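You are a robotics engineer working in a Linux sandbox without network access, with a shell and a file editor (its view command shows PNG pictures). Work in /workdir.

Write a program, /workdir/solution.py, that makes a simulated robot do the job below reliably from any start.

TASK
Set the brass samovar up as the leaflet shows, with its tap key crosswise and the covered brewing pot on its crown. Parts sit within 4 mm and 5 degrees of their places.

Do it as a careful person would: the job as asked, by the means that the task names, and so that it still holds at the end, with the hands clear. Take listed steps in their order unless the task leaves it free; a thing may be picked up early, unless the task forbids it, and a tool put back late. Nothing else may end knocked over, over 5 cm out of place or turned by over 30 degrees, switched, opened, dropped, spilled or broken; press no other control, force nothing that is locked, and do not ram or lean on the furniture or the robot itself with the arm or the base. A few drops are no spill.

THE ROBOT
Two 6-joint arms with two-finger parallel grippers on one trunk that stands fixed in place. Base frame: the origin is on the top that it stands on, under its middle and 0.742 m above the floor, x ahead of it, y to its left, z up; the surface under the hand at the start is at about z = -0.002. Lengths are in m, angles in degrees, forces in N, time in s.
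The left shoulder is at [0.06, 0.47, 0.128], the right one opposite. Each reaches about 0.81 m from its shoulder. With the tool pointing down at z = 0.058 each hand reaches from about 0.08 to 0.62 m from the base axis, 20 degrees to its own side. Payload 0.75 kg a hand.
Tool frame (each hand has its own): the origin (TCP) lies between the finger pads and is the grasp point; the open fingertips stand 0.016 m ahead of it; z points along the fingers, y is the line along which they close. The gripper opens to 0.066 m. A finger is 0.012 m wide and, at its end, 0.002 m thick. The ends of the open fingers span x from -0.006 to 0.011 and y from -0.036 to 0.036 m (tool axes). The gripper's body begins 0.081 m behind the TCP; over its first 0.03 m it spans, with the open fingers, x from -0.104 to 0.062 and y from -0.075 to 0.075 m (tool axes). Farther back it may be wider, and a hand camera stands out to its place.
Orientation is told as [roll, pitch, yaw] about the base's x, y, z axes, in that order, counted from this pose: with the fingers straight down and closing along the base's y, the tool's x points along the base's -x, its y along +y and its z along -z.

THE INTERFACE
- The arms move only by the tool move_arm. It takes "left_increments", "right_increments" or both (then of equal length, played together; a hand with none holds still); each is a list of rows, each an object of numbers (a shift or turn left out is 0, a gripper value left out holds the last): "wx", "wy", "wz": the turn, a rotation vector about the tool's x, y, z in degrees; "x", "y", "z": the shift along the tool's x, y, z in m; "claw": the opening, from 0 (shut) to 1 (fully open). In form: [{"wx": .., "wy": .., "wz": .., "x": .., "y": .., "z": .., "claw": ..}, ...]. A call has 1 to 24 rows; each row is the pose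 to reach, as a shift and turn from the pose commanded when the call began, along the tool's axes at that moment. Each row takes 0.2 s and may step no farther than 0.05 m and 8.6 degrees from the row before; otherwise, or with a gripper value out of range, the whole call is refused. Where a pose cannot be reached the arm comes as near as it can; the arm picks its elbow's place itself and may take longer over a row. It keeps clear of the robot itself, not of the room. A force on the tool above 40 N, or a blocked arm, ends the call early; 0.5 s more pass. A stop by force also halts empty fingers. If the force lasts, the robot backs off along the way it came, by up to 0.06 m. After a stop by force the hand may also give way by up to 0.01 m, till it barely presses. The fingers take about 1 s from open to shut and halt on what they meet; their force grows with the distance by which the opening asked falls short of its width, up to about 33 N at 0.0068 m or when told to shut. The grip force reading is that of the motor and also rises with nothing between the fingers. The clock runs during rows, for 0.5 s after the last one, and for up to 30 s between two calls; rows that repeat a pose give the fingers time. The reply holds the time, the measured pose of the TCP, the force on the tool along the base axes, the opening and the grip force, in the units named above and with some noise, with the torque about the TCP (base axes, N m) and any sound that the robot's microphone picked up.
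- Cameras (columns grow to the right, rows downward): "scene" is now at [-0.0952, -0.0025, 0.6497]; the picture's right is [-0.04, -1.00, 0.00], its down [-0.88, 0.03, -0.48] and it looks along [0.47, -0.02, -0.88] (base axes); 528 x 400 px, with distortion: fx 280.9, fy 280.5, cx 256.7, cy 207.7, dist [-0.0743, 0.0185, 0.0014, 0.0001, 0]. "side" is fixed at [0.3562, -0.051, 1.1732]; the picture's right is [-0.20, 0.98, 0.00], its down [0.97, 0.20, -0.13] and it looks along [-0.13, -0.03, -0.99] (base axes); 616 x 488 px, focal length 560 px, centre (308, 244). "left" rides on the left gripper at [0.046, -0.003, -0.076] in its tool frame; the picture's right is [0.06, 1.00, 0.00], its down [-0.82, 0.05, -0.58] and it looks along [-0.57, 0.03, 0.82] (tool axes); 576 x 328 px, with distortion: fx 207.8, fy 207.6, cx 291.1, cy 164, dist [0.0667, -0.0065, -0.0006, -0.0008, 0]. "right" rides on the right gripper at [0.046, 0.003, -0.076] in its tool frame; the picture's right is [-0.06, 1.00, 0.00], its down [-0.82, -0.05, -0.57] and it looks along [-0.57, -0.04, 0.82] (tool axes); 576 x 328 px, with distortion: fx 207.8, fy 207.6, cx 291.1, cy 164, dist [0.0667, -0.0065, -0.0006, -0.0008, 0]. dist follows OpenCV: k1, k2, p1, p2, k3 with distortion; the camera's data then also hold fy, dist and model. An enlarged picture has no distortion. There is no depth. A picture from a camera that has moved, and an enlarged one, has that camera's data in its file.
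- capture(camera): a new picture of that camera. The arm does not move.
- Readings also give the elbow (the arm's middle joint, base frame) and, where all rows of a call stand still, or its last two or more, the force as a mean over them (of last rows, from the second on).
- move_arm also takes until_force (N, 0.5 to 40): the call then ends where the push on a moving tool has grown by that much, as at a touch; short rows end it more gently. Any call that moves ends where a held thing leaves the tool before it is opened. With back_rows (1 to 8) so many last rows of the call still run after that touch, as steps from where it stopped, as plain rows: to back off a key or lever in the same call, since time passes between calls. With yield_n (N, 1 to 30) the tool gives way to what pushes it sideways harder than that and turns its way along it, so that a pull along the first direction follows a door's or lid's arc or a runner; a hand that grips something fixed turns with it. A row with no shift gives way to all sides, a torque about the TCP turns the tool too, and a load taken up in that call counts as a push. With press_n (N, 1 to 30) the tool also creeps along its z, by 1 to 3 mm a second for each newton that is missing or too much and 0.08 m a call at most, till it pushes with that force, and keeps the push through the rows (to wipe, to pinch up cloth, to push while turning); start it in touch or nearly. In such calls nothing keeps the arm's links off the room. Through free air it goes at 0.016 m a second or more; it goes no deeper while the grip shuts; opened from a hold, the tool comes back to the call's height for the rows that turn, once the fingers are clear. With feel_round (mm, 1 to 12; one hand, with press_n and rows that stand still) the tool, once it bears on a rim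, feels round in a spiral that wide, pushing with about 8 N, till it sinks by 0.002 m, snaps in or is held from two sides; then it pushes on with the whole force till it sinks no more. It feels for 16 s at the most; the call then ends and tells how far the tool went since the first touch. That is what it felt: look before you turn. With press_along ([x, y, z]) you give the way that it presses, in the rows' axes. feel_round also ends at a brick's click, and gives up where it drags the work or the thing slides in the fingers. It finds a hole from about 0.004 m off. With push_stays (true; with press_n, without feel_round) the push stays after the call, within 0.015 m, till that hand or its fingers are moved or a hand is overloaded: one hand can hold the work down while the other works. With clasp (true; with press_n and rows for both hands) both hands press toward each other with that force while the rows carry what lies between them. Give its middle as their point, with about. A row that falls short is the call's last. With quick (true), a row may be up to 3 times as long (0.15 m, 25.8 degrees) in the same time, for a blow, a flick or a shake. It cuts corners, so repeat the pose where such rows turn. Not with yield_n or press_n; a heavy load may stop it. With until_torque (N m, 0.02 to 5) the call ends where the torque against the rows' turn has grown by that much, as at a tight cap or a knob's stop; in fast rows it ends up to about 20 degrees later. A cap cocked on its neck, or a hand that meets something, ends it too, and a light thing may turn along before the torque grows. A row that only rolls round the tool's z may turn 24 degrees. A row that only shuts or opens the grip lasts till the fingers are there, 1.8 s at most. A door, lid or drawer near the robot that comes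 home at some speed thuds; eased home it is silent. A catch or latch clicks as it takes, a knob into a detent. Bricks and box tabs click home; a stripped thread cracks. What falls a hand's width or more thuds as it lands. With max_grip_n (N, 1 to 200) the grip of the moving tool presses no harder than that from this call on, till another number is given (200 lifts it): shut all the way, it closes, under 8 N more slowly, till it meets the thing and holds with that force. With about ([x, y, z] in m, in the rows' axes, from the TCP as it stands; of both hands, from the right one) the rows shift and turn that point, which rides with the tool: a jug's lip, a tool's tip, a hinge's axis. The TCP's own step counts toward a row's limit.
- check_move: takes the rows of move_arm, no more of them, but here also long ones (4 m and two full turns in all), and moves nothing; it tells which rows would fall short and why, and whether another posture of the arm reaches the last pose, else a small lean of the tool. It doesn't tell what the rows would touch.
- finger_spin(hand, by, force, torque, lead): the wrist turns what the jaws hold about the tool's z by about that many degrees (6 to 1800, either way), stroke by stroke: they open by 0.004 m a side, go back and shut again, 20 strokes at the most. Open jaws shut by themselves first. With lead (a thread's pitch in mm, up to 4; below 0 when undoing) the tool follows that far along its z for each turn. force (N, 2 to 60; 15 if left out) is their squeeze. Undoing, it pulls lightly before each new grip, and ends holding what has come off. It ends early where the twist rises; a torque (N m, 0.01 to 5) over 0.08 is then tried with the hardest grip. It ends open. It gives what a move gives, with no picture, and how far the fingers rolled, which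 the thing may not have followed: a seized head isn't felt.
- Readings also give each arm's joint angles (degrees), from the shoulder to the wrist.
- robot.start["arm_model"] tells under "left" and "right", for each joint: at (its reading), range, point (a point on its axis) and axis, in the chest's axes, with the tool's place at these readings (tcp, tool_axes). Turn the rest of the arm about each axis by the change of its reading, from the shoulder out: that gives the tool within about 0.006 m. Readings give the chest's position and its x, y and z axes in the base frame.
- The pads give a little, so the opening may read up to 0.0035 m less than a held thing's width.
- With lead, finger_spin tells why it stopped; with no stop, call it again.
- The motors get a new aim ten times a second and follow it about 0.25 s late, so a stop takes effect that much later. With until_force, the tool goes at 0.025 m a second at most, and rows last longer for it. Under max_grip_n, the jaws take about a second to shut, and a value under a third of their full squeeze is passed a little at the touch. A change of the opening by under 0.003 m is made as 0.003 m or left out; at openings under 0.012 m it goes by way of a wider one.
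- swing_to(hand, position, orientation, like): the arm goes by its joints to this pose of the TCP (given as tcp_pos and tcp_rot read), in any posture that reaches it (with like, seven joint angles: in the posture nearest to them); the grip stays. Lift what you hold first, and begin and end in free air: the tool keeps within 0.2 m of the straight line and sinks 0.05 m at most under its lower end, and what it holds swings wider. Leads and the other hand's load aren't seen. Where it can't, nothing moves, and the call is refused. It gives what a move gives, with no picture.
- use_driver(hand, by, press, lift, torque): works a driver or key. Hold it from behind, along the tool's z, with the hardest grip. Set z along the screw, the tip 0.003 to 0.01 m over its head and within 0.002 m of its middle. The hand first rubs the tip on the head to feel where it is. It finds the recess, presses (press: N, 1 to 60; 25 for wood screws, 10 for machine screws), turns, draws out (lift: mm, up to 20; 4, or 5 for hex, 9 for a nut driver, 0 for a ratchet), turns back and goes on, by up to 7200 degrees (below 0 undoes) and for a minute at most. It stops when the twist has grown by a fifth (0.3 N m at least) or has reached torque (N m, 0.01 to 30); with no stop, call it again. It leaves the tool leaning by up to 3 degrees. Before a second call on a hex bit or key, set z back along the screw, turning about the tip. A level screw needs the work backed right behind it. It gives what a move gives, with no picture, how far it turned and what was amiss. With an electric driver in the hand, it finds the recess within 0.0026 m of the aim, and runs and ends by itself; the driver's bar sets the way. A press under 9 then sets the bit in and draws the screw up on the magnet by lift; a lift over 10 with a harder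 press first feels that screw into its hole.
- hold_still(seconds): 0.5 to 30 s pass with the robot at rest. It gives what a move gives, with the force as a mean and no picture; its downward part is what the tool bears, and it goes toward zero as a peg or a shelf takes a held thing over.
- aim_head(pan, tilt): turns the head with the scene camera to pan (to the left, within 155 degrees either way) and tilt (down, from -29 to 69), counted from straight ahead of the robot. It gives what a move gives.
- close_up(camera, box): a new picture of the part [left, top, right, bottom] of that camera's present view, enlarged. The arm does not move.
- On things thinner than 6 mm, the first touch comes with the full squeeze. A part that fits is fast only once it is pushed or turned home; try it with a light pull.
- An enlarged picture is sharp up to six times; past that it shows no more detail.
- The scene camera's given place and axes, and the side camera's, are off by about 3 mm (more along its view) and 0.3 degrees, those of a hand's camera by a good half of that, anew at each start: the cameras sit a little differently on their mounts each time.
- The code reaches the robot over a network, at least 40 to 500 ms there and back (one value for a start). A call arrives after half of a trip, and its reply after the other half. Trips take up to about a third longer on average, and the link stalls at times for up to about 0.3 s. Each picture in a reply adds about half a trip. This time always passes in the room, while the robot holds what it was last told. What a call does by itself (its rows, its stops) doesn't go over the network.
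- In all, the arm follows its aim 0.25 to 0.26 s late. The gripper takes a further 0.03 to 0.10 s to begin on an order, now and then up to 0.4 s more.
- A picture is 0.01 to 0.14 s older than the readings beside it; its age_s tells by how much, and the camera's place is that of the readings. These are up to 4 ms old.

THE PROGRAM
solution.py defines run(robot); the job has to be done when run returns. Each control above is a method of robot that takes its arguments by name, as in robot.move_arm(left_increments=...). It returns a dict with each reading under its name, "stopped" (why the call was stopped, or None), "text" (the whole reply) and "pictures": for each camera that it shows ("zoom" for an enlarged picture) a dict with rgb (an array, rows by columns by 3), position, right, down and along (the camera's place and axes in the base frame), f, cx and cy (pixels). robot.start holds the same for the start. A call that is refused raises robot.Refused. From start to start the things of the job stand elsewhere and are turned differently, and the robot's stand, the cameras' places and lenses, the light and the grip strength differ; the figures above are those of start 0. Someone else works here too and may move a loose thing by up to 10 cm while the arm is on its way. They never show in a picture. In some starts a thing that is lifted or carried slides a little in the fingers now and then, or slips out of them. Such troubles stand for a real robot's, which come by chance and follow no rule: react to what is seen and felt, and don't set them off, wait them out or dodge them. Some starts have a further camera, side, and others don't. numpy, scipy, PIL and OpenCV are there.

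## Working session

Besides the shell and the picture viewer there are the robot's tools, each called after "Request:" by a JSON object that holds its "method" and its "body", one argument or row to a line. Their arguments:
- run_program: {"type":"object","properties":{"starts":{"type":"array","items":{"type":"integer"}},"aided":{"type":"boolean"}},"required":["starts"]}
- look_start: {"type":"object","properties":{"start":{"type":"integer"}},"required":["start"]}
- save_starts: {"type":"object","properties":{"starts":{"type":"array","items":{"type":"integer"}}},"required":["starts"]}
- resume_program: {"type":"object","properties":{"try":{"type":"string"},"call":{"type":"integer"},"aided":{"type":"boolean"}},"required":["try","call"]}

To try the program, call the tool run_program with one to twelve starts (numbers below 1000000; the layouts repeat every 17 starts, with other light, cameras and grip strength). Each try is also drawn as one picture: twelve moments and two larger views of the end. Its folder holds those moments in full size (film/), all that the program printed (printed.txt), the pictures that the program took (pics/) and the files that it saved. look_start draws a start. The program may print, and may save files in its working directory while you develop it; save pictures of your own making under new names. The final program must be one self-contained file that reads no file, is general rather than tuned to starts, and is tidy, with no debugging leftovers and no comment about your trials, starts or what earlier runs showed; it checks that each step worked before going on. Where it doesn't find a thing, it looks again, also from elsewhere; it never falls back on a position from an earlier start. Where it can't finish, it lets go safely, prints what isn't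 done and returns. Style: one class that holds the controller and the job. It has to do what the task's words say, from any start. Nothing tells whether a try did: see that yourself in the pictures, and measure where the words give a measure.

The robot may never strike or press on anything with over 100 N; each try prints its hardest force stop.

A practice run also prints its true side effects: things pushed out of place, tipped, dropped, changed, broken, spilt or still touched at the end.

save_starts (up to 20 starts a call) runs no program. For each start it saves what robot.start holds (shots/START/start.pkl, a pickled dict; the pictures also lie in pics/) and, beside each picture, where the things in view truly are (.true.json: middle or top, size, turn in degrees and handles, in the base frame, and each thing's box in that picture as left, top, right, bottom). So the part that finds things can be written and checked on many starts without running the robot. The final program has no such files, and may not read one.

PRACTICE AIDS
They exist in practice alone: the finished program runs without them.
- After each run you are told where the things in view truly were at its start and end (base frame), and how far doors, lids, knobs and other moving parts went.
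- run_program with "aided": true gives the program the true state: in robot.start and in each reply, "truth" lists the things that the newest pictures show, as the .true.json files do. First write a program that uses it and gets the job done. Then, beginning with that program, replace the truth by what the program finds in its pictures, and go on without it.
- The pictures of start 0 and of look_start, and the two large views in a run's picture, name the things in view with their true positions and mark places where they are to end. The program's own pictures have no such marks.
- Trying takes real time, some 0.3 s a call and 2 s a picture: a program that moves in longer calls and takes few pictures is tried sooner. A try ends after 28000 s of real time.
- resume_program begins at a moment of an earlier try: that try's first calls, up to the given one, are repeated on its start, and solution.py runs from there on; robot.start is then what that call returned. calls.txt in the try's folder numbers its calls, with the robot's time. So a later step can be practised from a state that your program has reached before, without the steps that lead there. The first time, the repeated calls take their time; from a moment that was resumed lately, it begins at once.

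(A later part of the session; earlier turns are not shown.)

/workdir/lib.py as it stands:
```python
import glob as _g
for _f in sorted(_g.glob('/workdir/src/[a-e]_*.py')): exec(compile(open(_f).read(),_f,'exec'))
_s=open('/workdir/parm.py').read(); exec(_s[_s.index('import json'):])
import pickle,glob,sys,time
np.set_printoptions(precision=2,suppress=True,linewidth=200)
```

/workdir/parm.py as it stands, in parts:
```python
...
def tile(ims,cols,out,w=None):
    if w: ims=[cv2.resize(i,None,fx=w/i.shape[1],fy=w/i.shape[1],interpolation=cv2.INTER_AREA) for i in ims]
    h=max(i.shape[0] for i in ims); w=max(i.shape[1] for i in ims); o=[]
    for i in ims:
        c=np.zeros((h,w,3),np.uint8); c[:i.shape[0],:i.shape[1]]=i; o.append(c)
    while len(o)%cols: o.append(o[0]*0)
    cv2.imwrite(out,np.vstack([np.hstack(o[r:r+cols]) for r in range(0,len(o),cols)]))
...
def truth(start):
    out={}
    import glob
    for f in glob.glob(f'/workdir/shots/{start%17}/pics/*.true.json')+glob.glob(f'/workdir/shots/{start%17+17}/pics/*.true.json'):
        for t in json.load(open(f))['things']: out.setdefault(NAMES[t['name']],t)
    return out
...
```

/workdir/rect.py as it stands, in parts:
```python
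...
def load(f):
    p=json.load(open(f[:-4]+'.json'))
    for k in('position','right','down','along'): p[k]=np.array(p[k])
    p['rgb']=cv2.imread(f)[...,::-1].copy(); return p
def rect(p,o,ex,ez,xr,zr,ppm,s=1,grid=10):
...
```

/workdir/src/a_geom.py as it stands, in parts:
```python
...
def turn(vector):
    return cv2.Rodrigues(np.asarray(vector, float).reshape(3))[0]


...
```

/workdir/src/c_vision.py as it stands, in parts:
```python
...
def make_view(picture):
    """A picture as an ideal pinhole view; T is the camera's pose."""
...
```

View /workdir/start0/pics/000_scene.png

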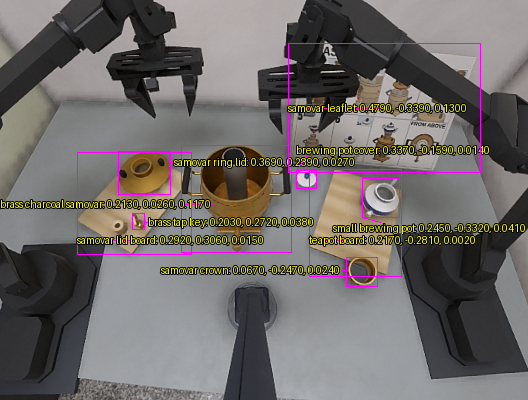

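View /workdir/start0/pics/000_side.png

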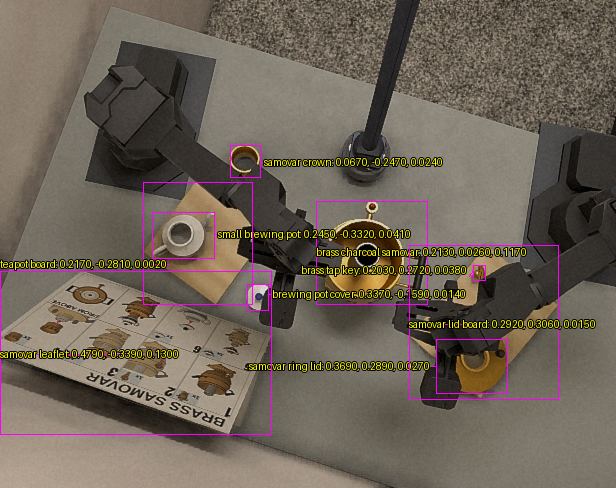

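```bash
cd /workdir && sed -n '/^import json/,$p' parm.py && cat t5.py t3.py exp4.py && cat shots/0/pics/*scene.true.json | head -120
```

```text
import json
def loadview(f):
    p=json.load(open(f[:-4]+'.json')); p['rgb']=cv2.imread(f)[...,::-1].copy(); v=make_view(p); v.file=f; return v
def draw(view,items,k=1):
    im=cv2.resize(view.rgb[...,::-1],None,fx=k,fy=k,interpolation=cv2.INTER_CUBIC)
    for form,T,size,*scr in items:
        _,px,n=shown_lines(view,form,T,size,*scr)
        if not len(px): continue
        off,cl=find_edges(view,px,n,2.5)
        for u,o,c in zip(px,off,cl):
            cv2.circle(im,tuple(int(x) for x in ((u+.5)*k-.5)*16),int(16*1.0),(0,255,0) if c>.3 and abs(o)<1.5 else (255,0,255),-1,cv2.LINE_AA,4)
    return im
def tile(ims,cols,out,w=None):
    if w: ims=[cv2.resize(i,None,fx=w/i.shape[1],fy=w/i.shape[1],interpolation=cv2.INTER_AREA) for i in ims]
    h=max(i.shape[0] for i in ims); w=max(i.shape[1] for i in ims); o=[]
    for i in ims:
        c=np.zeros((h,w,3),np.uint8); c[:i.shape[0],:i.shape[1]]=i; o.append(c)
    while len(o)%cols: o.append(o[0]*0)
    cv2.imwrite(out,np.vstack([np.hstack(o[r:r+cols]) for r in range(0,len(o),cols)]))
NAMES={'brass charcoal samovar':'samovar','brass tap key':'key','samovar ring lid':'lid','samovar crown':'crown','small brewing pot':'pot','brewing pot cover':'cover','samovar leaflet':'leaflet','samovar lid board':'lidboard','teapot board':'potboard'}
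def truth(start):
    out={}
    import glob
    for f in glob.glob(f'/workdir/shots/{start%17}/pics/*.true.json')+glob.glob(f'/workdir/shots/{start%17+17}/pics/*.true.json'):
        for t in json.load(open(f))['things']: out.setdefault(NAMES[t['name']],t)
    return out
def true_size(tr): return (tr['samovar']['size'][0]/.214+tr['samovar']['size'][2]/.226+tr['lid']['size'][0]/.136+tr['pot']['size'][0]/.144)/4
def true_pose(name,t,s):
    R=turn(Z*t['yaw']*DEG); c=np.array(t['centre'],float)
    mid={'samovar':(0,-22,113),'key':(0,0,29),'lid':(0,0,18.5),'crown':(0,0,21),'pot':(0,0,33),'cover':(0,0,15)}[name]
    return pose(R,c-R@np.array(mid)*s*MM)
from lib import *
ims=[]
for st,c in [(0,'scene'),(9,'scene'),(12,'scene'),(21,'scene'),(26,'scene'),(10,'scene'),(14,'side'),(16,'side'),(2,'left')]:
    d=pickle.load(open(f'shots/{st}/start.pkl','rb')); v=make_view(d['pictures'][c])
    g=np.array([(x,y,0) for x in np.arange(0,.55,.03) for y in np.arange(-.4,.4,.03)]); px=project(v,g); px=px[inside(v,px)].astype(int)
    L=v.log; a=L[...,0]-L[...,2]; 
    s=L[px[:,1],px[:,0]]; s=s[s.mean(1)>np.percentile(s.mean(1),40)]; ar=np.percentile(s[:,0]-s[:,2],30)
    m=cv2.applyColorMap(np.uint8(np.clip((a-ar+.5)/1.7,0,1)*255),cv2.COLORMAP_TURBO)
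    ims.append(m)
ims[-1][-20:,:510]=cv2.applyColorMap(np.uint8(np.arange(510)//2)[None].repeat(20,0),cv2.COLORMAP_TURBO)
for x in (-.3,0,.3,.6,.9): cv2.putText(ims[-1],str(x),(int((x+.5)/1.7*510)-8,ims[-1].shape[0]-5),0,.5,(0,0,0))
tile(ims,3,'tmp/a.png',w=560)
import rect as rc
p=rc.load('runs/002_start3/pics/001_zoom.png')
print(truth(3).get('leaflet'))
from lib import *
from scipy.optimize import least_squares
out=pickle.load(open('cal.pkl','rb'))
def Rz(a): return turn(Z*a)
def Ry(a): return turn(Y*a)
def fk(a,sg):
    p=np.array([.06,-.47*sg,.128]); R1=Rz(a[0]); R2=R1@Ry(a[1]); e=p+R2@[.05955,0,.3]; R3=R2@Ry(a[2]); w=e+R3@[0,0,.3]
    R4=R3@Rz(a[3]); R5=R4@Ry(a[4]); R6=R5@Rz(a[5]); t=w+R6@[0,0,.1998]
    axes=[Z,R1[:,1],R2[:,1],R3[:,2],R4[:,1],R5[:,2]]; pts=[p,p,e,w,w,w]
    ms=[(.8,(p+e)/2,1),(.8,(e+w)/2,2),(.9,w+R6@[-.01,0,.085],5)]
    tau=np.array([sum(np.cross(c-pts[j],-Z*9.8*m)@axes[j] for m,c,l in ms if l>=j) for j in range(6)])
    return pose(R6,t),tau
for st,(am,res) in out.items():
  for h,sg in(('left',-1),('right',1)):
    rs=[r for r in res if r['h']==h and r['match']>.5]
    A=[r['q'][[0,1,3,4,5,6]]*DEG*[sg,1,1,sg,1,sg] for r in rs]
    Tt=[pose(Rotation.from_euler('xyz',r['r'][h+'_tcp_rot'],degrees=True).as_matrix()@np.diag([-1,1,-1]),r['r'][h+'_tcp_pos']) for r in rs]
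    e=np.array([gap(fk(a,sg)[0],T) for a,T in zip(A,Tt)])
    M=inverse(Tt[0])@rs[0]['Tr']
    print(st,h,len(rs),'fk err',abs(e).max(0)*[1e3,1e3,1e3,57,57,57],'mount',M[:3,3]*1e3)
    for mode in (0,1):
        def f(x):
            o=[]
            for a,r in zip(A,rs):
                T0,tau=fk(a,sg); T1=fk(a+x[:6]+mode*x[16:22]*tau,sg)[0]@inverse(T0)@r['Tr']@nudged(np.eye(4),x[6:12])
                T1=pose(Rz(x[15]),x[12:15]+[.3,0,0]-Rz(x[15])@[.3,0,0])@T1
                P=pose(None,[0,0,.25]); o.append(gap(r['Tc']@P,T1@P)/[.0004,.0004,.0004,.002,.002,.002])
            return np.r_[np.ravel(o),x[:6]/.04,x[6:9]/.0015,x[9:12]/.003,x[12:15]/.001,x[15]/.006,x[16:22]/.02]
        s=least_squares(f,np.zeros(22),loss='soft_l1'); x=s.x; rr=s.fun[:6*len(A)].reshape(-1,6)*[.4,.4,.4,.115,.115,.115]
        print('   off',x[:6]/DEG,'cam',x[6:9]*1e3,x[9:12]/DEG,'k',x[16:22]/DEG if mode else '','rms',rr.std(0))
import pickle
def run(robot):
    d=Dev(robot); log=[]
    d.swing('right',[0.2,-0.55,0.35],[0,0,0])
    d.cap('side'); cam=d.pics['side']['position']
    p=np.array([0.2,0.3,0.25]); v=p-cam; v/=np.linalg.norm(v)
    zt=np.array([0,0,-1.])-v*(-v[2]); zt/=np.linalg.norm(zt)
    pics=[]
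    R=np.c_[-v,np.cross(zt,-v),zt]
    for k,Rk in enumerate([R,R@Rot.from_euler('z',90,degrees=True).as_matrix()]):
        d.goto('left',p,Rk)
        for claw in (1,0):
            d.goto('left',p,Rk,claw=claw); r=d.goto('left',p,Rk,claw=claw)
            pics.append((r['left_tcp_pos'],r['left_tcp_rot'],r['left_grip_width'],d.zoom('side',p-0.1*zt,0.14),d.zoom('side',p-0.03*zt,0.06)))
    fing=[]
    d.goto('left',[0.3,0.5,0.2],[0,-10,0])
    for claw in(1,.75,.5,.25,0,1):
        d.goto('left',[0.3,0.5,0.2],[0,-10,0],claw=claw); r=robot.hold_still(seconds=1)
        pc=d.cap('left'); z=robot.close_up(camera='left',box=[180,80,400,205])['pictures']['zoom']
        fing.append((claw,r['left_grip_width'],r['left_tcp_pos'],r['left_tcp_rot'],pc,z))
    p=np.array([0.33,-0.07,0.33]); R=Rot.from_euler('z',55,degrees=True).as_matrix()@rpy2R([0,-50,0])
    d.goto('left',[0.2,0.55,0.3],[0,0,0])
    d.goto('right',[0.25,-0.3,0.36],R); 
    def go(p,R,**k):
        r=d.goto('right',p,R,**k); log.append((p.copy(),R,r['right_joint angles'],r['right_tcp_pos'],r['right_tcp_rot'],r['right_contact_force'],r['clock']))
    go(p,R); go(p,R); go(p,R)
    for ax in range(3):
        for s in [.002]*5+[-.002]*8+[.003]:
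            p=p+np.eye(3)[ax]*s; go(p,R)
    for ax in range(3):
        for s in [1]*3+[-1]*5+[2]:
            R=R@Rot.from_rotvec(np.eye(3)[ax]*s,degrees=True).as_matrix(); go(p,R)
    pickle.dump((robot.start,pics,fing,log),open('log.pkl','wb'))
{"time_s": 0.0, "things": [{"name": "brass charcoal samovar", "centre": [0.213, 0.026, 0.117], "size": [0.226, 0.205, 0.239], "yaw": -92.0, "tilt": 0, "foot_top_z": [-0.002, 0.237], "box": [181, 145, 291, 252]}, {"name": "brass tap key", "centre": [0.203, 0.272, 0.038], "size": [0.032, 0.019, 0.061], "yaw": -163.0, "tilt": 0, "foot_top_z": [0.007, 0.069], "box": [132, 213, 144, 229]}, {"name": "samovar ring lid", "centre": [0.369, 0.289, 0.027], "size": [0.144, 0.144, 0.039], "yaw": 109.0, "tilt": 0, "foot_top_z": [0.007, 0.046], "box": [118, 151, 170, 194]}, {"name": "samovar crown", "centre": [0.067, -0.247, 0.024], "size": [0.063, 0.063, 0.044], "yaw": 35.0, "tilt": 10, "foot_top_z": [-0.005, 0.054], "box": [346, 257, 377, 286]}, {"name": "small brewing pot", "centre": [0.245, -0.332, 0.041], "size": [0.152, 0.091, 0.07], "yaw": 136.0, "tilt": 0, "foot_top_z": [0.006, 0.076], "box": [362, 178, 399, 217]}, {"name": "brewing pot cover", "centre": [0.337, -0.159, 0.014], "size": [0.054, 0.054, 0.032], "yaw": 65.0, "tilt": 0, "foot_top_z": [-0.002, 0.03], "box": [296, 170, 316, 188]}, {"name": "samovar lid board", "centre": [0.292, 0.306, 0.015], "size": [0.19, 0.253, 0.035], "yaw": -120.0, "tilt": 0, "foot_top_z": [-0.002, 0.033], "box": [77, 152, 191, 254]}, {"name": "teapot board", "centre": [0.217, -0.281, 0.002], "size": [0.191, 0.252, 0.008], "yaw": -114.0, "tilt": 0, "foot_top_z": [-0.002, 0.006], "box": [309, 169, 401, 276]}, {"name": "samovar leaflet", "centre": [0.479, -0.339, 0.13], "size": [0.42, 0.193, 0.265], "yaw":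 -97.0, "tilt": 0, "foot_top_z": [-0.002, 0.263], "box": [288, 43, 480, 172]}]}
```

```bash
cd /workdir && cat rect.py mont.py && ls runs/002_start3/pics runs/004_start*/pics | head -120 && python3 -c "
from lib import *
for s in range(17):
    t=truth(s); print(s,{k:(t[k]['centre'],t[k]['yaw']) for k in ('leaflet','lidboard','potboard') if k in t}, t['leaflet']['size'], t['leaflet']['foot_top_z'])
d=pickle.load(open('shots/0/start.pkl','rb')); print(d['arm_model']['left']); print(d.keys()); print({k:v for k,v in d['pictures']['scene'].items() if k!='rgb'})
"
```

```text
import json,cv2,numpy as np
from devlib import *
def load(f):
    p=json.load(open(f[:-4]+'.json'))
    for k in('position','right','down','along'): p[k]=np.array(p[k])
    p['rgb']=cv2.imread(f)[...,::-1].copy(); return p
def rect(p,o,ex,ez,xr,zr,ppm,s=1,grid=10):
    xs=np.arange(xr[0],xr[1],1/ppm); zs=np.arange(zr[1],zr[0],-1/ppm)
    X=o+s*1e-3*(xs[None,:,None]*ex+zs[:,None,None]*ez)
    u=proj(p,X.reshape(-1,3)).reshape(len(zs),len(xs),2).astype(np.float32)
    im=cv2.remap(p['rgb'],u[...,0]-.5,u[...,1]-.5,cv2.INTER_CUBIC)[...,::-1].copy()
    ov=im.copy()
    for x in range(int(np.ceil(xr[0]/grid))*grid,xr[1],grid):
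        c=int((x-xr[0])*ppm); cv2.line(ov,(c,0),(c,9999),(255,0,0) if x else (0,0,255),1); cv2.putText(im,str(x),(c+1,10),0,.35,(255,0,0)); cv2.putText(ov,str(x),(c+1,10),0,.35,(255,0,0))
    for z in range(int(np.ceil(zr[0]/grid))*grid,zr[1],grid):
        c=int((zr[1]-z)*ppm); cv2.line(ov,(0,c),(9999,c),(255,0,0) if z else (0,0,255),1); cv2.putText(im,str(z),(1,c-1),0,.35,(255,0,0)); cv2.putText(ov,str(z),(1,c-1),0,.35,(255,0,0))
    return cv2.addWeighted(im,.7,ov,.3,0)
def facing(p,o):
    d=o-p['position']; d[2]=0; d/=np.linalg.norm(d); return np.array([d[1],-d[0],0])
import sys,cv2,numpy as np
def mont(files,out,cols=3,scale=1.0,label=True):
    ims=[cv2.imread(f) for f in files]
    h=max(i.shape[0] for i in ims); w=max(i.shape[1] for i in ims)
    o=[]
    for f,i in zip(files,ims):
        c=np.zeros((h,w,3),np.uint8); c[:i.shape[0],:i.shape[1]]=i
        c=cv2.resize(c,None,fx=scale,fy=scale,interpolation=cv2.INTER_CUBIC if scale>1 else cv2.INTER_AREA)
        if label: cv2.putText(c,f.split('/')[-1][:-4],(3,14),0,0.5,(0,0,255),1)
        o.append(c)
    while len(o)%cols: o.append(o[0]*0)
    cv2.imwrite(out,np.vstack([np.hstack(o[r:r+cols]) for r in range(0,len(o),cols)]))
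if __name__=='__main__':
    mont(sys.argv[4:],sys.argv[1],int(sys.argv[2]),float(sys.argv[3]))
runs/002_start3/pics:
000_left.json
000_left.png
000_right.json
000_right.png
000_scene.json
000_scene.png
000_side.json
000_side.png
001_zoom.json
001_zoom.png
002_zoom.json
002_zoom.png
003_zoom.json
003_zoom.png
004_zoom.json
004_zoom.png
005_zoom.json
005_zoom.png
006_zoom.json
006_zoom.png
007_zoom.json
007_zoom.png
008_zoom.json
008_zoom.png
009_zoom.json
009_zoom.png
010_zoom.json
010_zoom.png
011_zoom.json
011_zoom.png

runs/004_start11/pics:
000_left.json
000_left.png
000_right.json
000_right.png
000_scene.json
000_scene.png
000_side.json
000_side.png
003_scene.json
003_scene.png
004_zoom.json
004_zoom.png
005_zoom.json
005_zoom.png
006_zoom.json
006_zoom.png
007_zoom.json
007_zoom.png
008_zoom.json
008_zoom.png
009_zoom.json
009_zoom.png
010_zoom.json
010_zoom.png
011_zoom.json
011_zoom.png
013_side.json
013_side.png
014_zoom.json
014_zoom.png
015_zoom.json
015_zoom.png
016_zoom.json
016_zoom.png
017_zoom.json
017_zoom.png
018_zoom.json
018_zoom.png
019_zoom.json
019_zoom.png
020_zoom.json
020_zoom.png
022_zoom.json
022_zoom.png

runs/004_start17/pics:
000_left.json
000_left.png
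000_right.json
000_right.png
000_scene.json
000_scene.png
000_side.json
000_side.png
004_scene.json
004_scene.png
005_zoom.json
005_zoom.png
006_zoom.json
006_zoom.png
007_zoom.json
007_zoom.png
008_zoom.json
008_zoom.png
009_zoom.json
009_zoom.png
010_zoom.json
010_zoom.png
011_zoom.json
011_zoom.png
012_zoom.json
012_zoom.png
013_side.json
013_side.png
014_zoom.json
014_zoom.png
015_zoom.json
015_zoom.png
016_zoom.json
016_zoom.png
017_zoom.json
017_zoom.png
018_zoom.json
018_zoom.png
019_zoom.json
019_zoom.png
020_zoom.json
0 {'leaflet': ([0.479, -0.339, 0.13], -97.0), 'lidboard': ([0.292, 0.306, 0.015], -120.0), 'potboard': ([0.217, -0.281, 0.002], -114.0)} [0.42, 0.193, 0.265] [-0.002, 0.263]
1 {'leaflet': ([0.598, -0.165, 0.126], -87.0), 'lidboard': ([0.298, 0.358, 0.009], -72.0), 'potboard': ([0.335, -0.219, -0.002], -87.0)} [0.42, 0.193, 0.265] [-0.006, 0.259]
2 {'leaflet': ([0.507, -0.442, 0.124], -97.0), 'lidboard': ([0.366, 0.23, 0.008], -124.0), 'potboard': ([0.236, -0.322, -0.005], -111.0)} [0.42, 0.193, 0.265] [-0.009, 0.256]Traceback (most recent call last):
  File "<string>", line 4, in <module>
    t=truth(s); print(s,{k:(t[k]['centre'],t[k]['yaw']) for k in ('leaflet','lidboard','potboard') if k in t}, t['leaflet']['size'], t['leaflet']['foot_top_z'])
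                                                                                                               ~^^^^^^^^^^^
KeyError: 'leaflet'
```

```bash
cd /workdir && python3 -c "
from lib import *
ims=[cv2.imread(f'shots/{s}/pics/000_side.png') if glob.glob(f'shots/{s}/pics/000_side.png') else None for s in range(12)]
print(glob.glob('shots/1/pics/*'))
ims=[pickle.load(open(f'shots/{s}/start.pkl','rb'))['pictures']['side']['rgb'][...,::-1] for s in range(1,13)]
tile(ims,4,'tmp/a.png',w=480)
"
```

```text
['shots/1/pics/000_scene.png', 'shots/1/pics/000_left.json', 'shots/1/pics/000_left.png', 'shots/1/pics/000_side.true.json', 'shots/1/pics/000_scene.json', 'shots/1/pics/000_scene.true.json', 'shots/1/pics/000_right.true.json', 'shots/1/pics/000_right.png', 'shots/1/pics/000_left.true.json', 'shots/1/pics/000_side.json', 'shots/1/pics/000_right.json', 'shots/1/pics/000_side.png']
```

View /workdir/tmp/a.png

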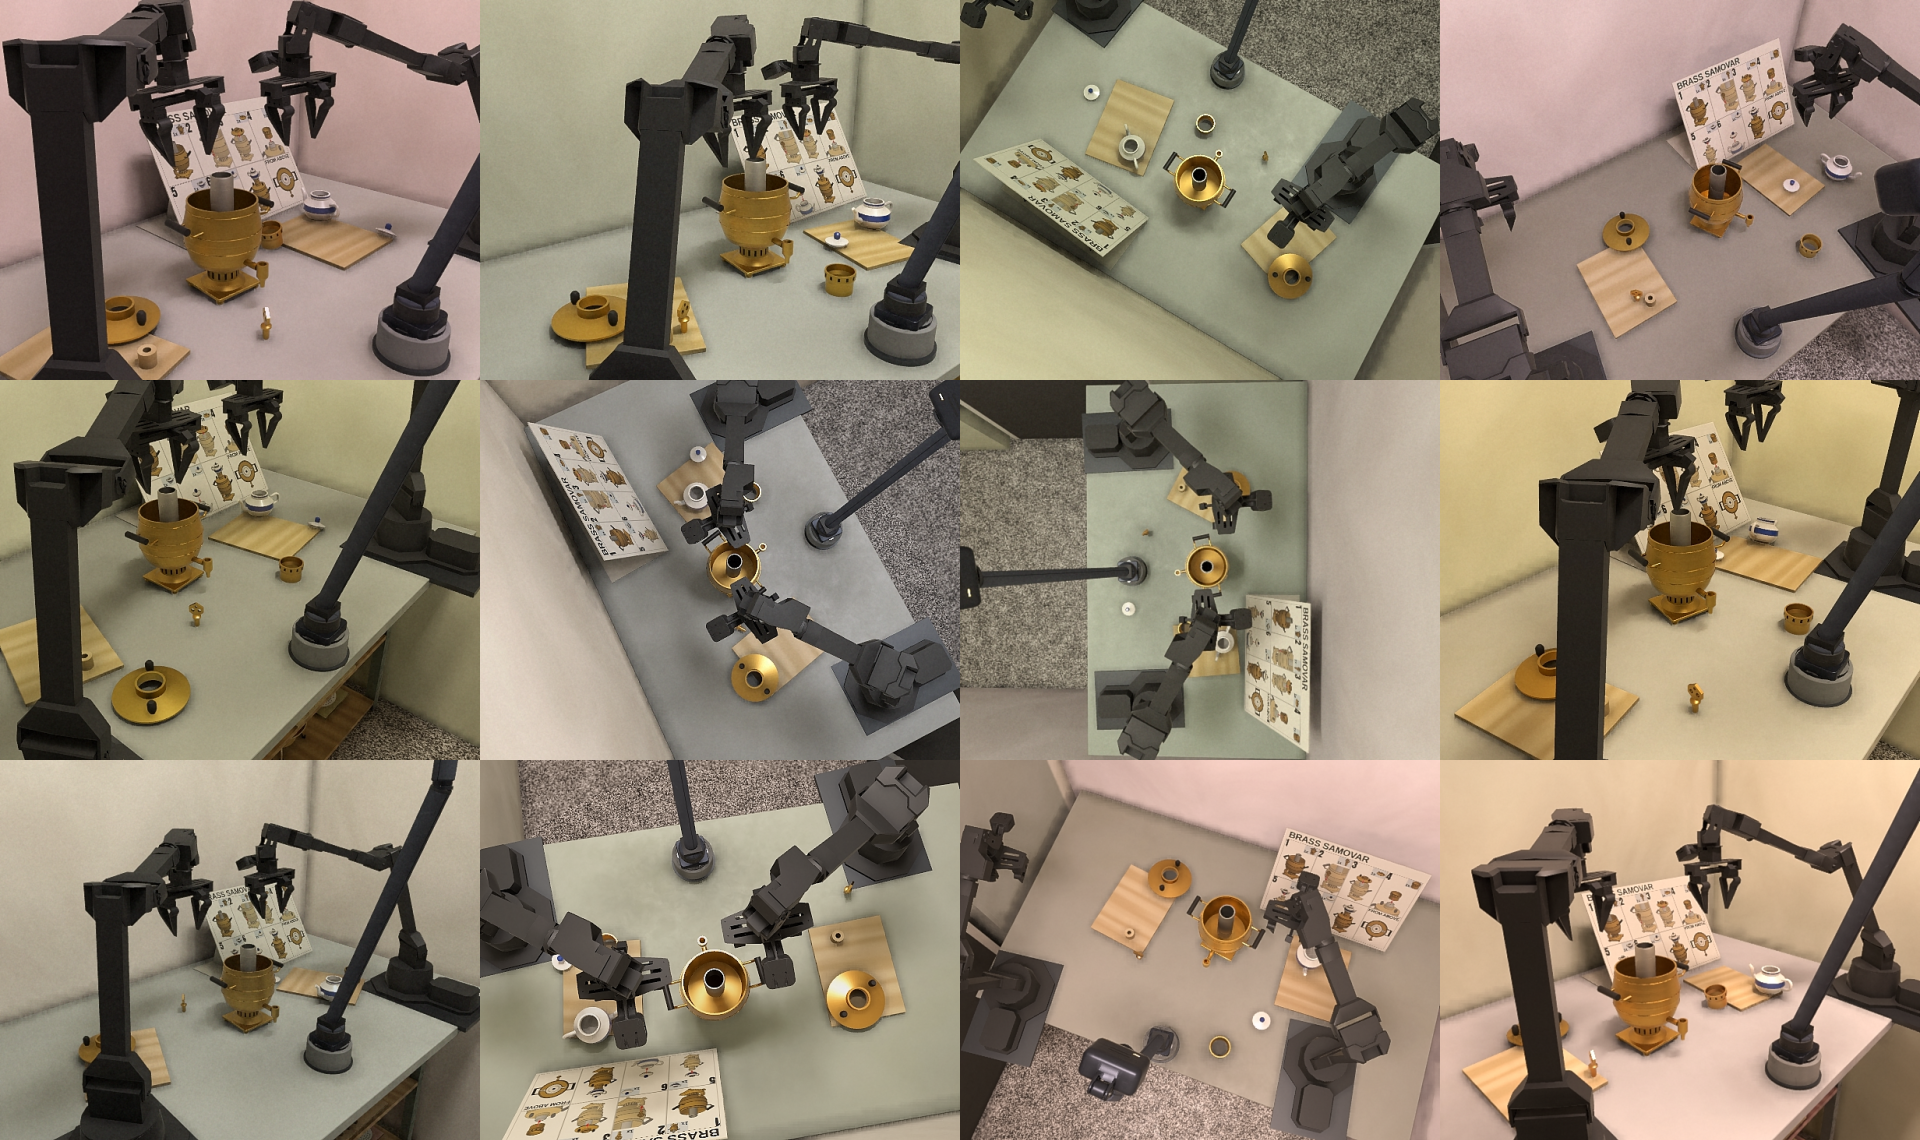

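```bash
cd /workdir && cat > t6.py <<'E'
from lib import *
import rect as rc
ims=[]
for st,c in [(3,'side'),(6,'side'),(4,'side'),(21,'scene'),(11,'side'),(0,'side')]:
    t=truth(st).get('leaflet')
    if t is None: t=dict(centre=[.5,-.4,.13],yaw=-90,foot_top_z=[0,0]); print('none',st)
    p=rc.load(f'shots/{st}/pics/000_{c}.png')
    R=turn(Z*t['yaw']*DEG); o=np.array(t['centre']); o[2]=t['foot_top_z'][0]; o=o-R[:,1]*.0965
    lean=28*DEG
    ims.append(rc.rect(p,o,R[:,0],R[:,1]*np.sin(lean)+Z*np.cos(lean),(-240,240),(-30,330),1.3,grid=30))
tile(ims,3,'tmp/a.png')
E
python3 t6.py
```

```text
none 3
```

View /workdir/tmp/a.png

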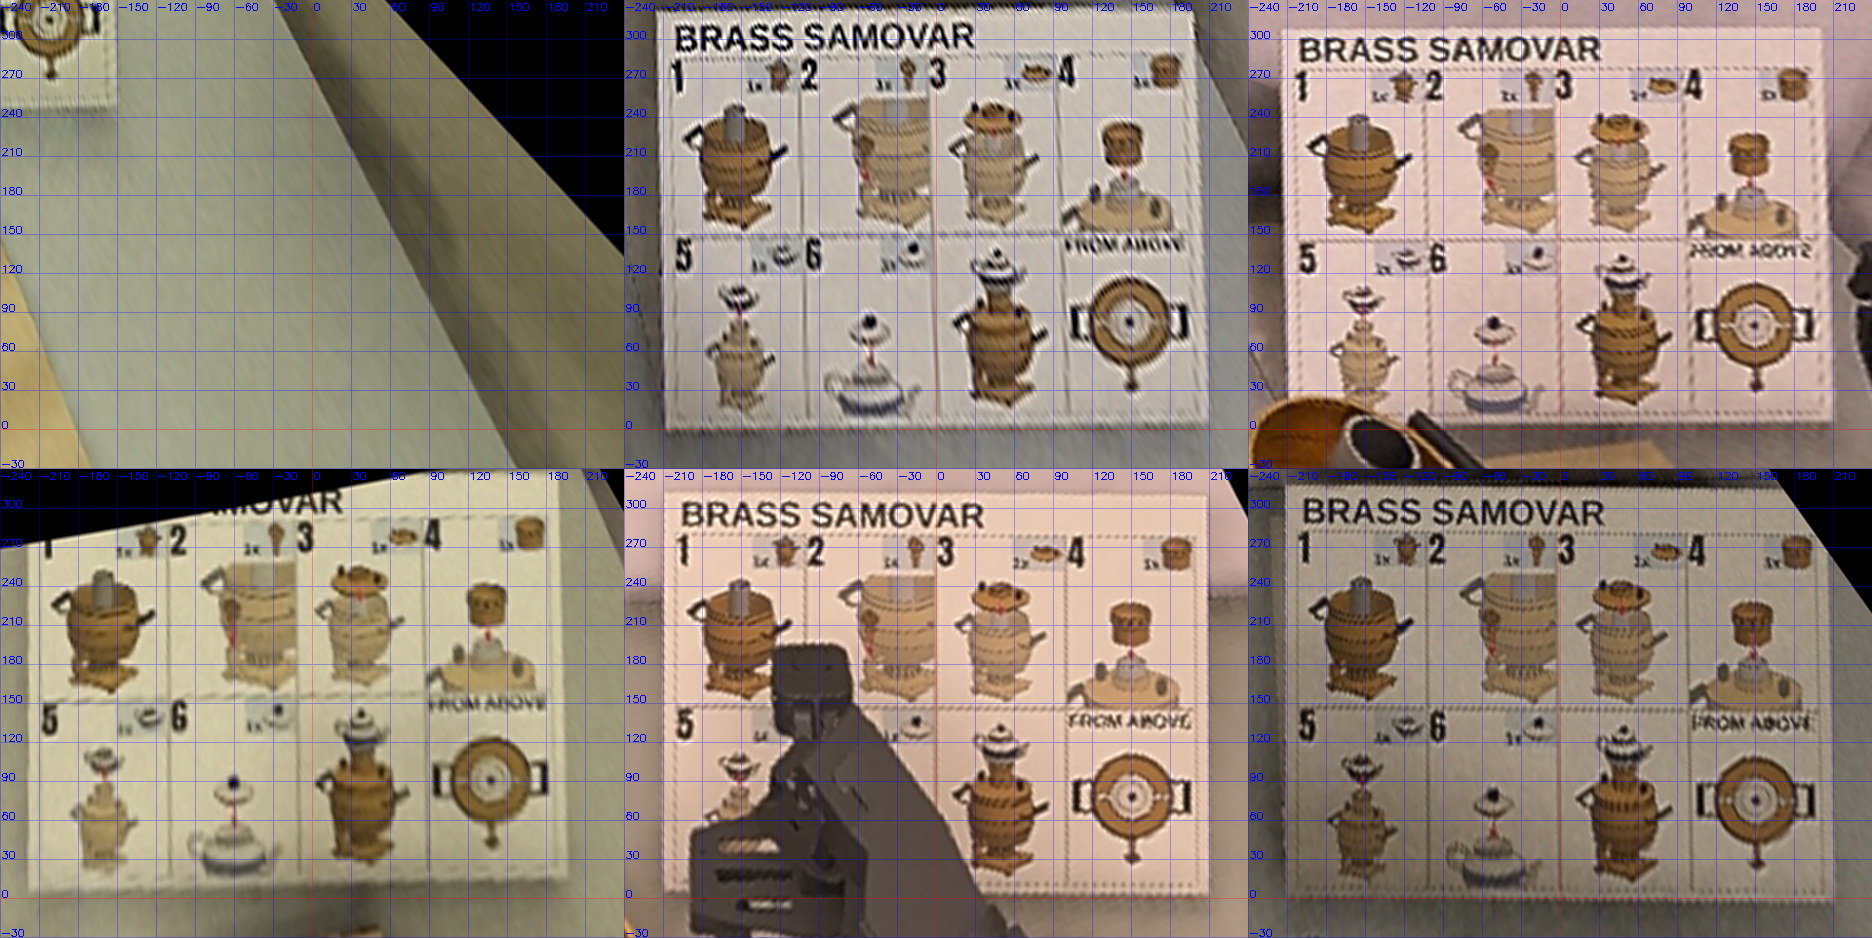

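```bash
cd /workdir && python3 mont.py tmp/a.png 4 0.9 runs/002_start3/pics/0*_zoom.png
```

```text
(no output)
```

View /workdir/tmp/a.png

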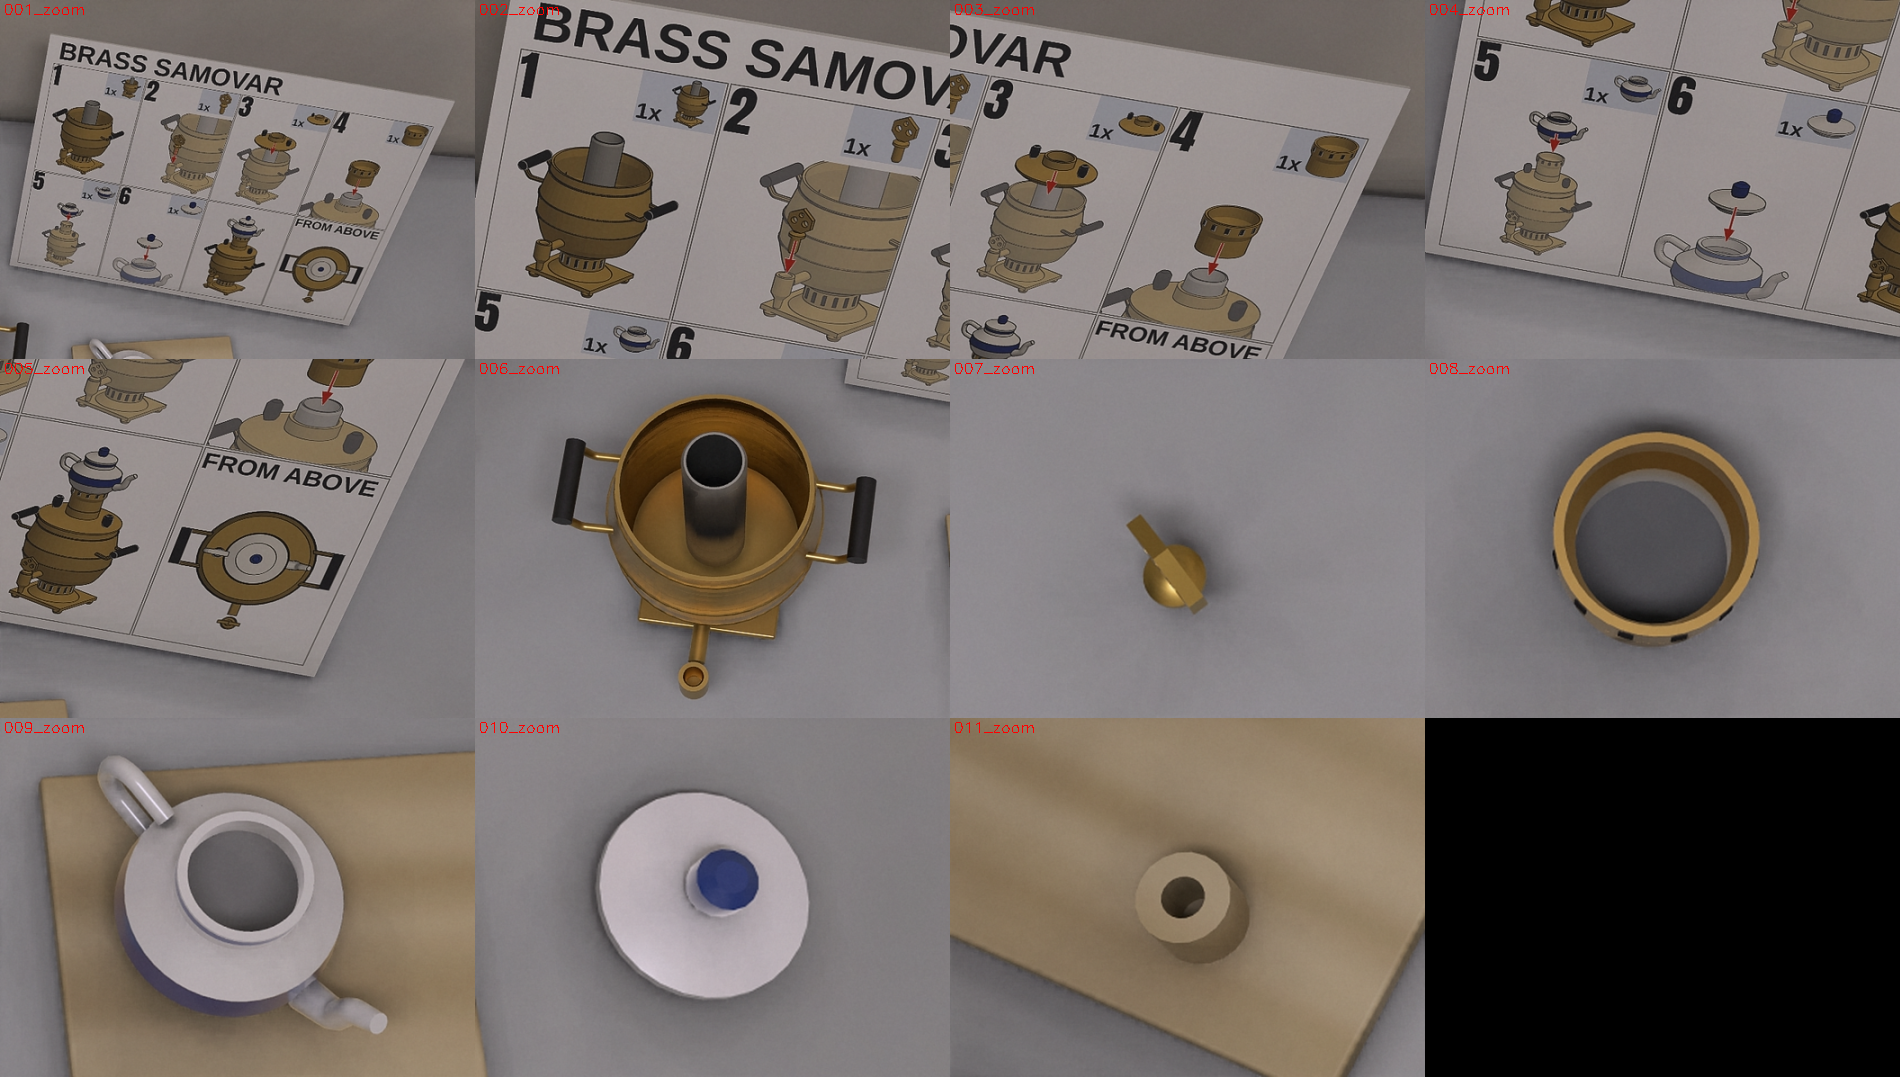

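```bash
cd /workdir && cat > t7.py <<'E'
from lib import *
start,pics,fing,log=pickle.load(open('runs/007_start21/log.pkl','rb'))
print(start['arm_model']['left']); print(start.keys())
ims=[]
for claw,w,p,r,pc,z in fing[:5]:
    print(claw,w)
    ims.append(cv2.resize(make_view(pc).rgb[...,::-1],None,fx=1.6,fy=1.6,interpolation=cv2.INTER_CUBIC))
ims.append(cv2.resize(fing[2][5]['rgb'][...,::-1],None,fx=1.6,fy=1.6))
ims=[np.uint8(255*(i/255.)**.6) for i in ims]
tile(ims,2,'tmp/a.png')
print({k:v for k,v in fing[0][4].items() if k!='rgb'}); print({k:v for k,v in fing[0][5].items() if k!='rgb'})
E
python3 t7.py
```

```text
{'at': [62.38, 35.38, 0.0, 29.08, 0.09, 116.91, 61.91], 'range': [[-175.0, 175.0], [-104.0, 70.0], [0.0, 0.0], [2.0, 178.0], [-175.0, 175.0], [-105.0, 126.0], [-175.0, 175.0]], 'point': [[0.06, 0.47, -0.048], [0.06, 0.47, 0.0], [0.06, 0.47, 0.0], [0.163, 0.2731, 0.2101], [0.2467, 0.1132, 0.2964], [0.2885, 0.0332, 0.3395], [0.2872, 0.0354, 0.2348]], 'axis': [[0.0, 0.0, -1.0], [0.8861, 0.4635, 0.0], [0.0, 0.0, 0.0], [0.8861, 0.4635, 0.0], [-0.4183, 0.7995, -0.4311], [0.8864, 0.4629, -0.0015], [0.0124, -0.0205, 0.9997]], 'slides': [False, False, False, False, False, False, False], 'tcp': [0.2861, 0.0373, 0.1398], 'tool_axes': [[-0.9999, 0.0081, 0.0117], [0.0083, 0.9998, 0.0204], [-0.0116, 0.0205, -0.9997]]}
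dict_keys(['stopped', 'text', 'clock', 'left_tcp_pos', 'left_tcp_rot', 'left_contact_force', 'left_wrist_torque', 'left_grip_width', 'left_finger_force', 'left_joint angles', 'left_elbow', 'right_tcp_pos', 'right_tcp_rot', 'right_contact_force', 'right_wrist_torque', 'right_grip_width', 'right_finger_force', 'right_joint angles', 'right_elbow', 'chest position', 'chest axes', 'pictures', 'arm_model'])
1 0.066
0.75 0.0499
0.5 0.033
0.25 0.0169
0 0.0
{'position': array([0.24, 0.5 , 0.27]), 'right': array([-0.06,  1.  , -0.03]), 'down': array([0.7 , 0.06, 0.71]), 'along': array([ 0.71,  0.02, -0.7 ]), 'f': 207.8, 'cx': 291.1, 'cy': 164.0, 'fy': 207.6, 'dist': array([ 0.07, -0.01, -0.  , -0.  ,  0.  ]), 'model': 'radial', 'age_s': 0.033}
{'position': array([0.24, 0.5 , 0.27]), 'right': array([-0.06,  1.  , -0.03]), 'down': array([0.7 , 0.06, 0.71]), 'along': array([ 0.71,  0.02, -0.7 ]), 'f': 546.6, 'cx': 290.3, 'cy': 218.7, 'age_s': 0.046}
```

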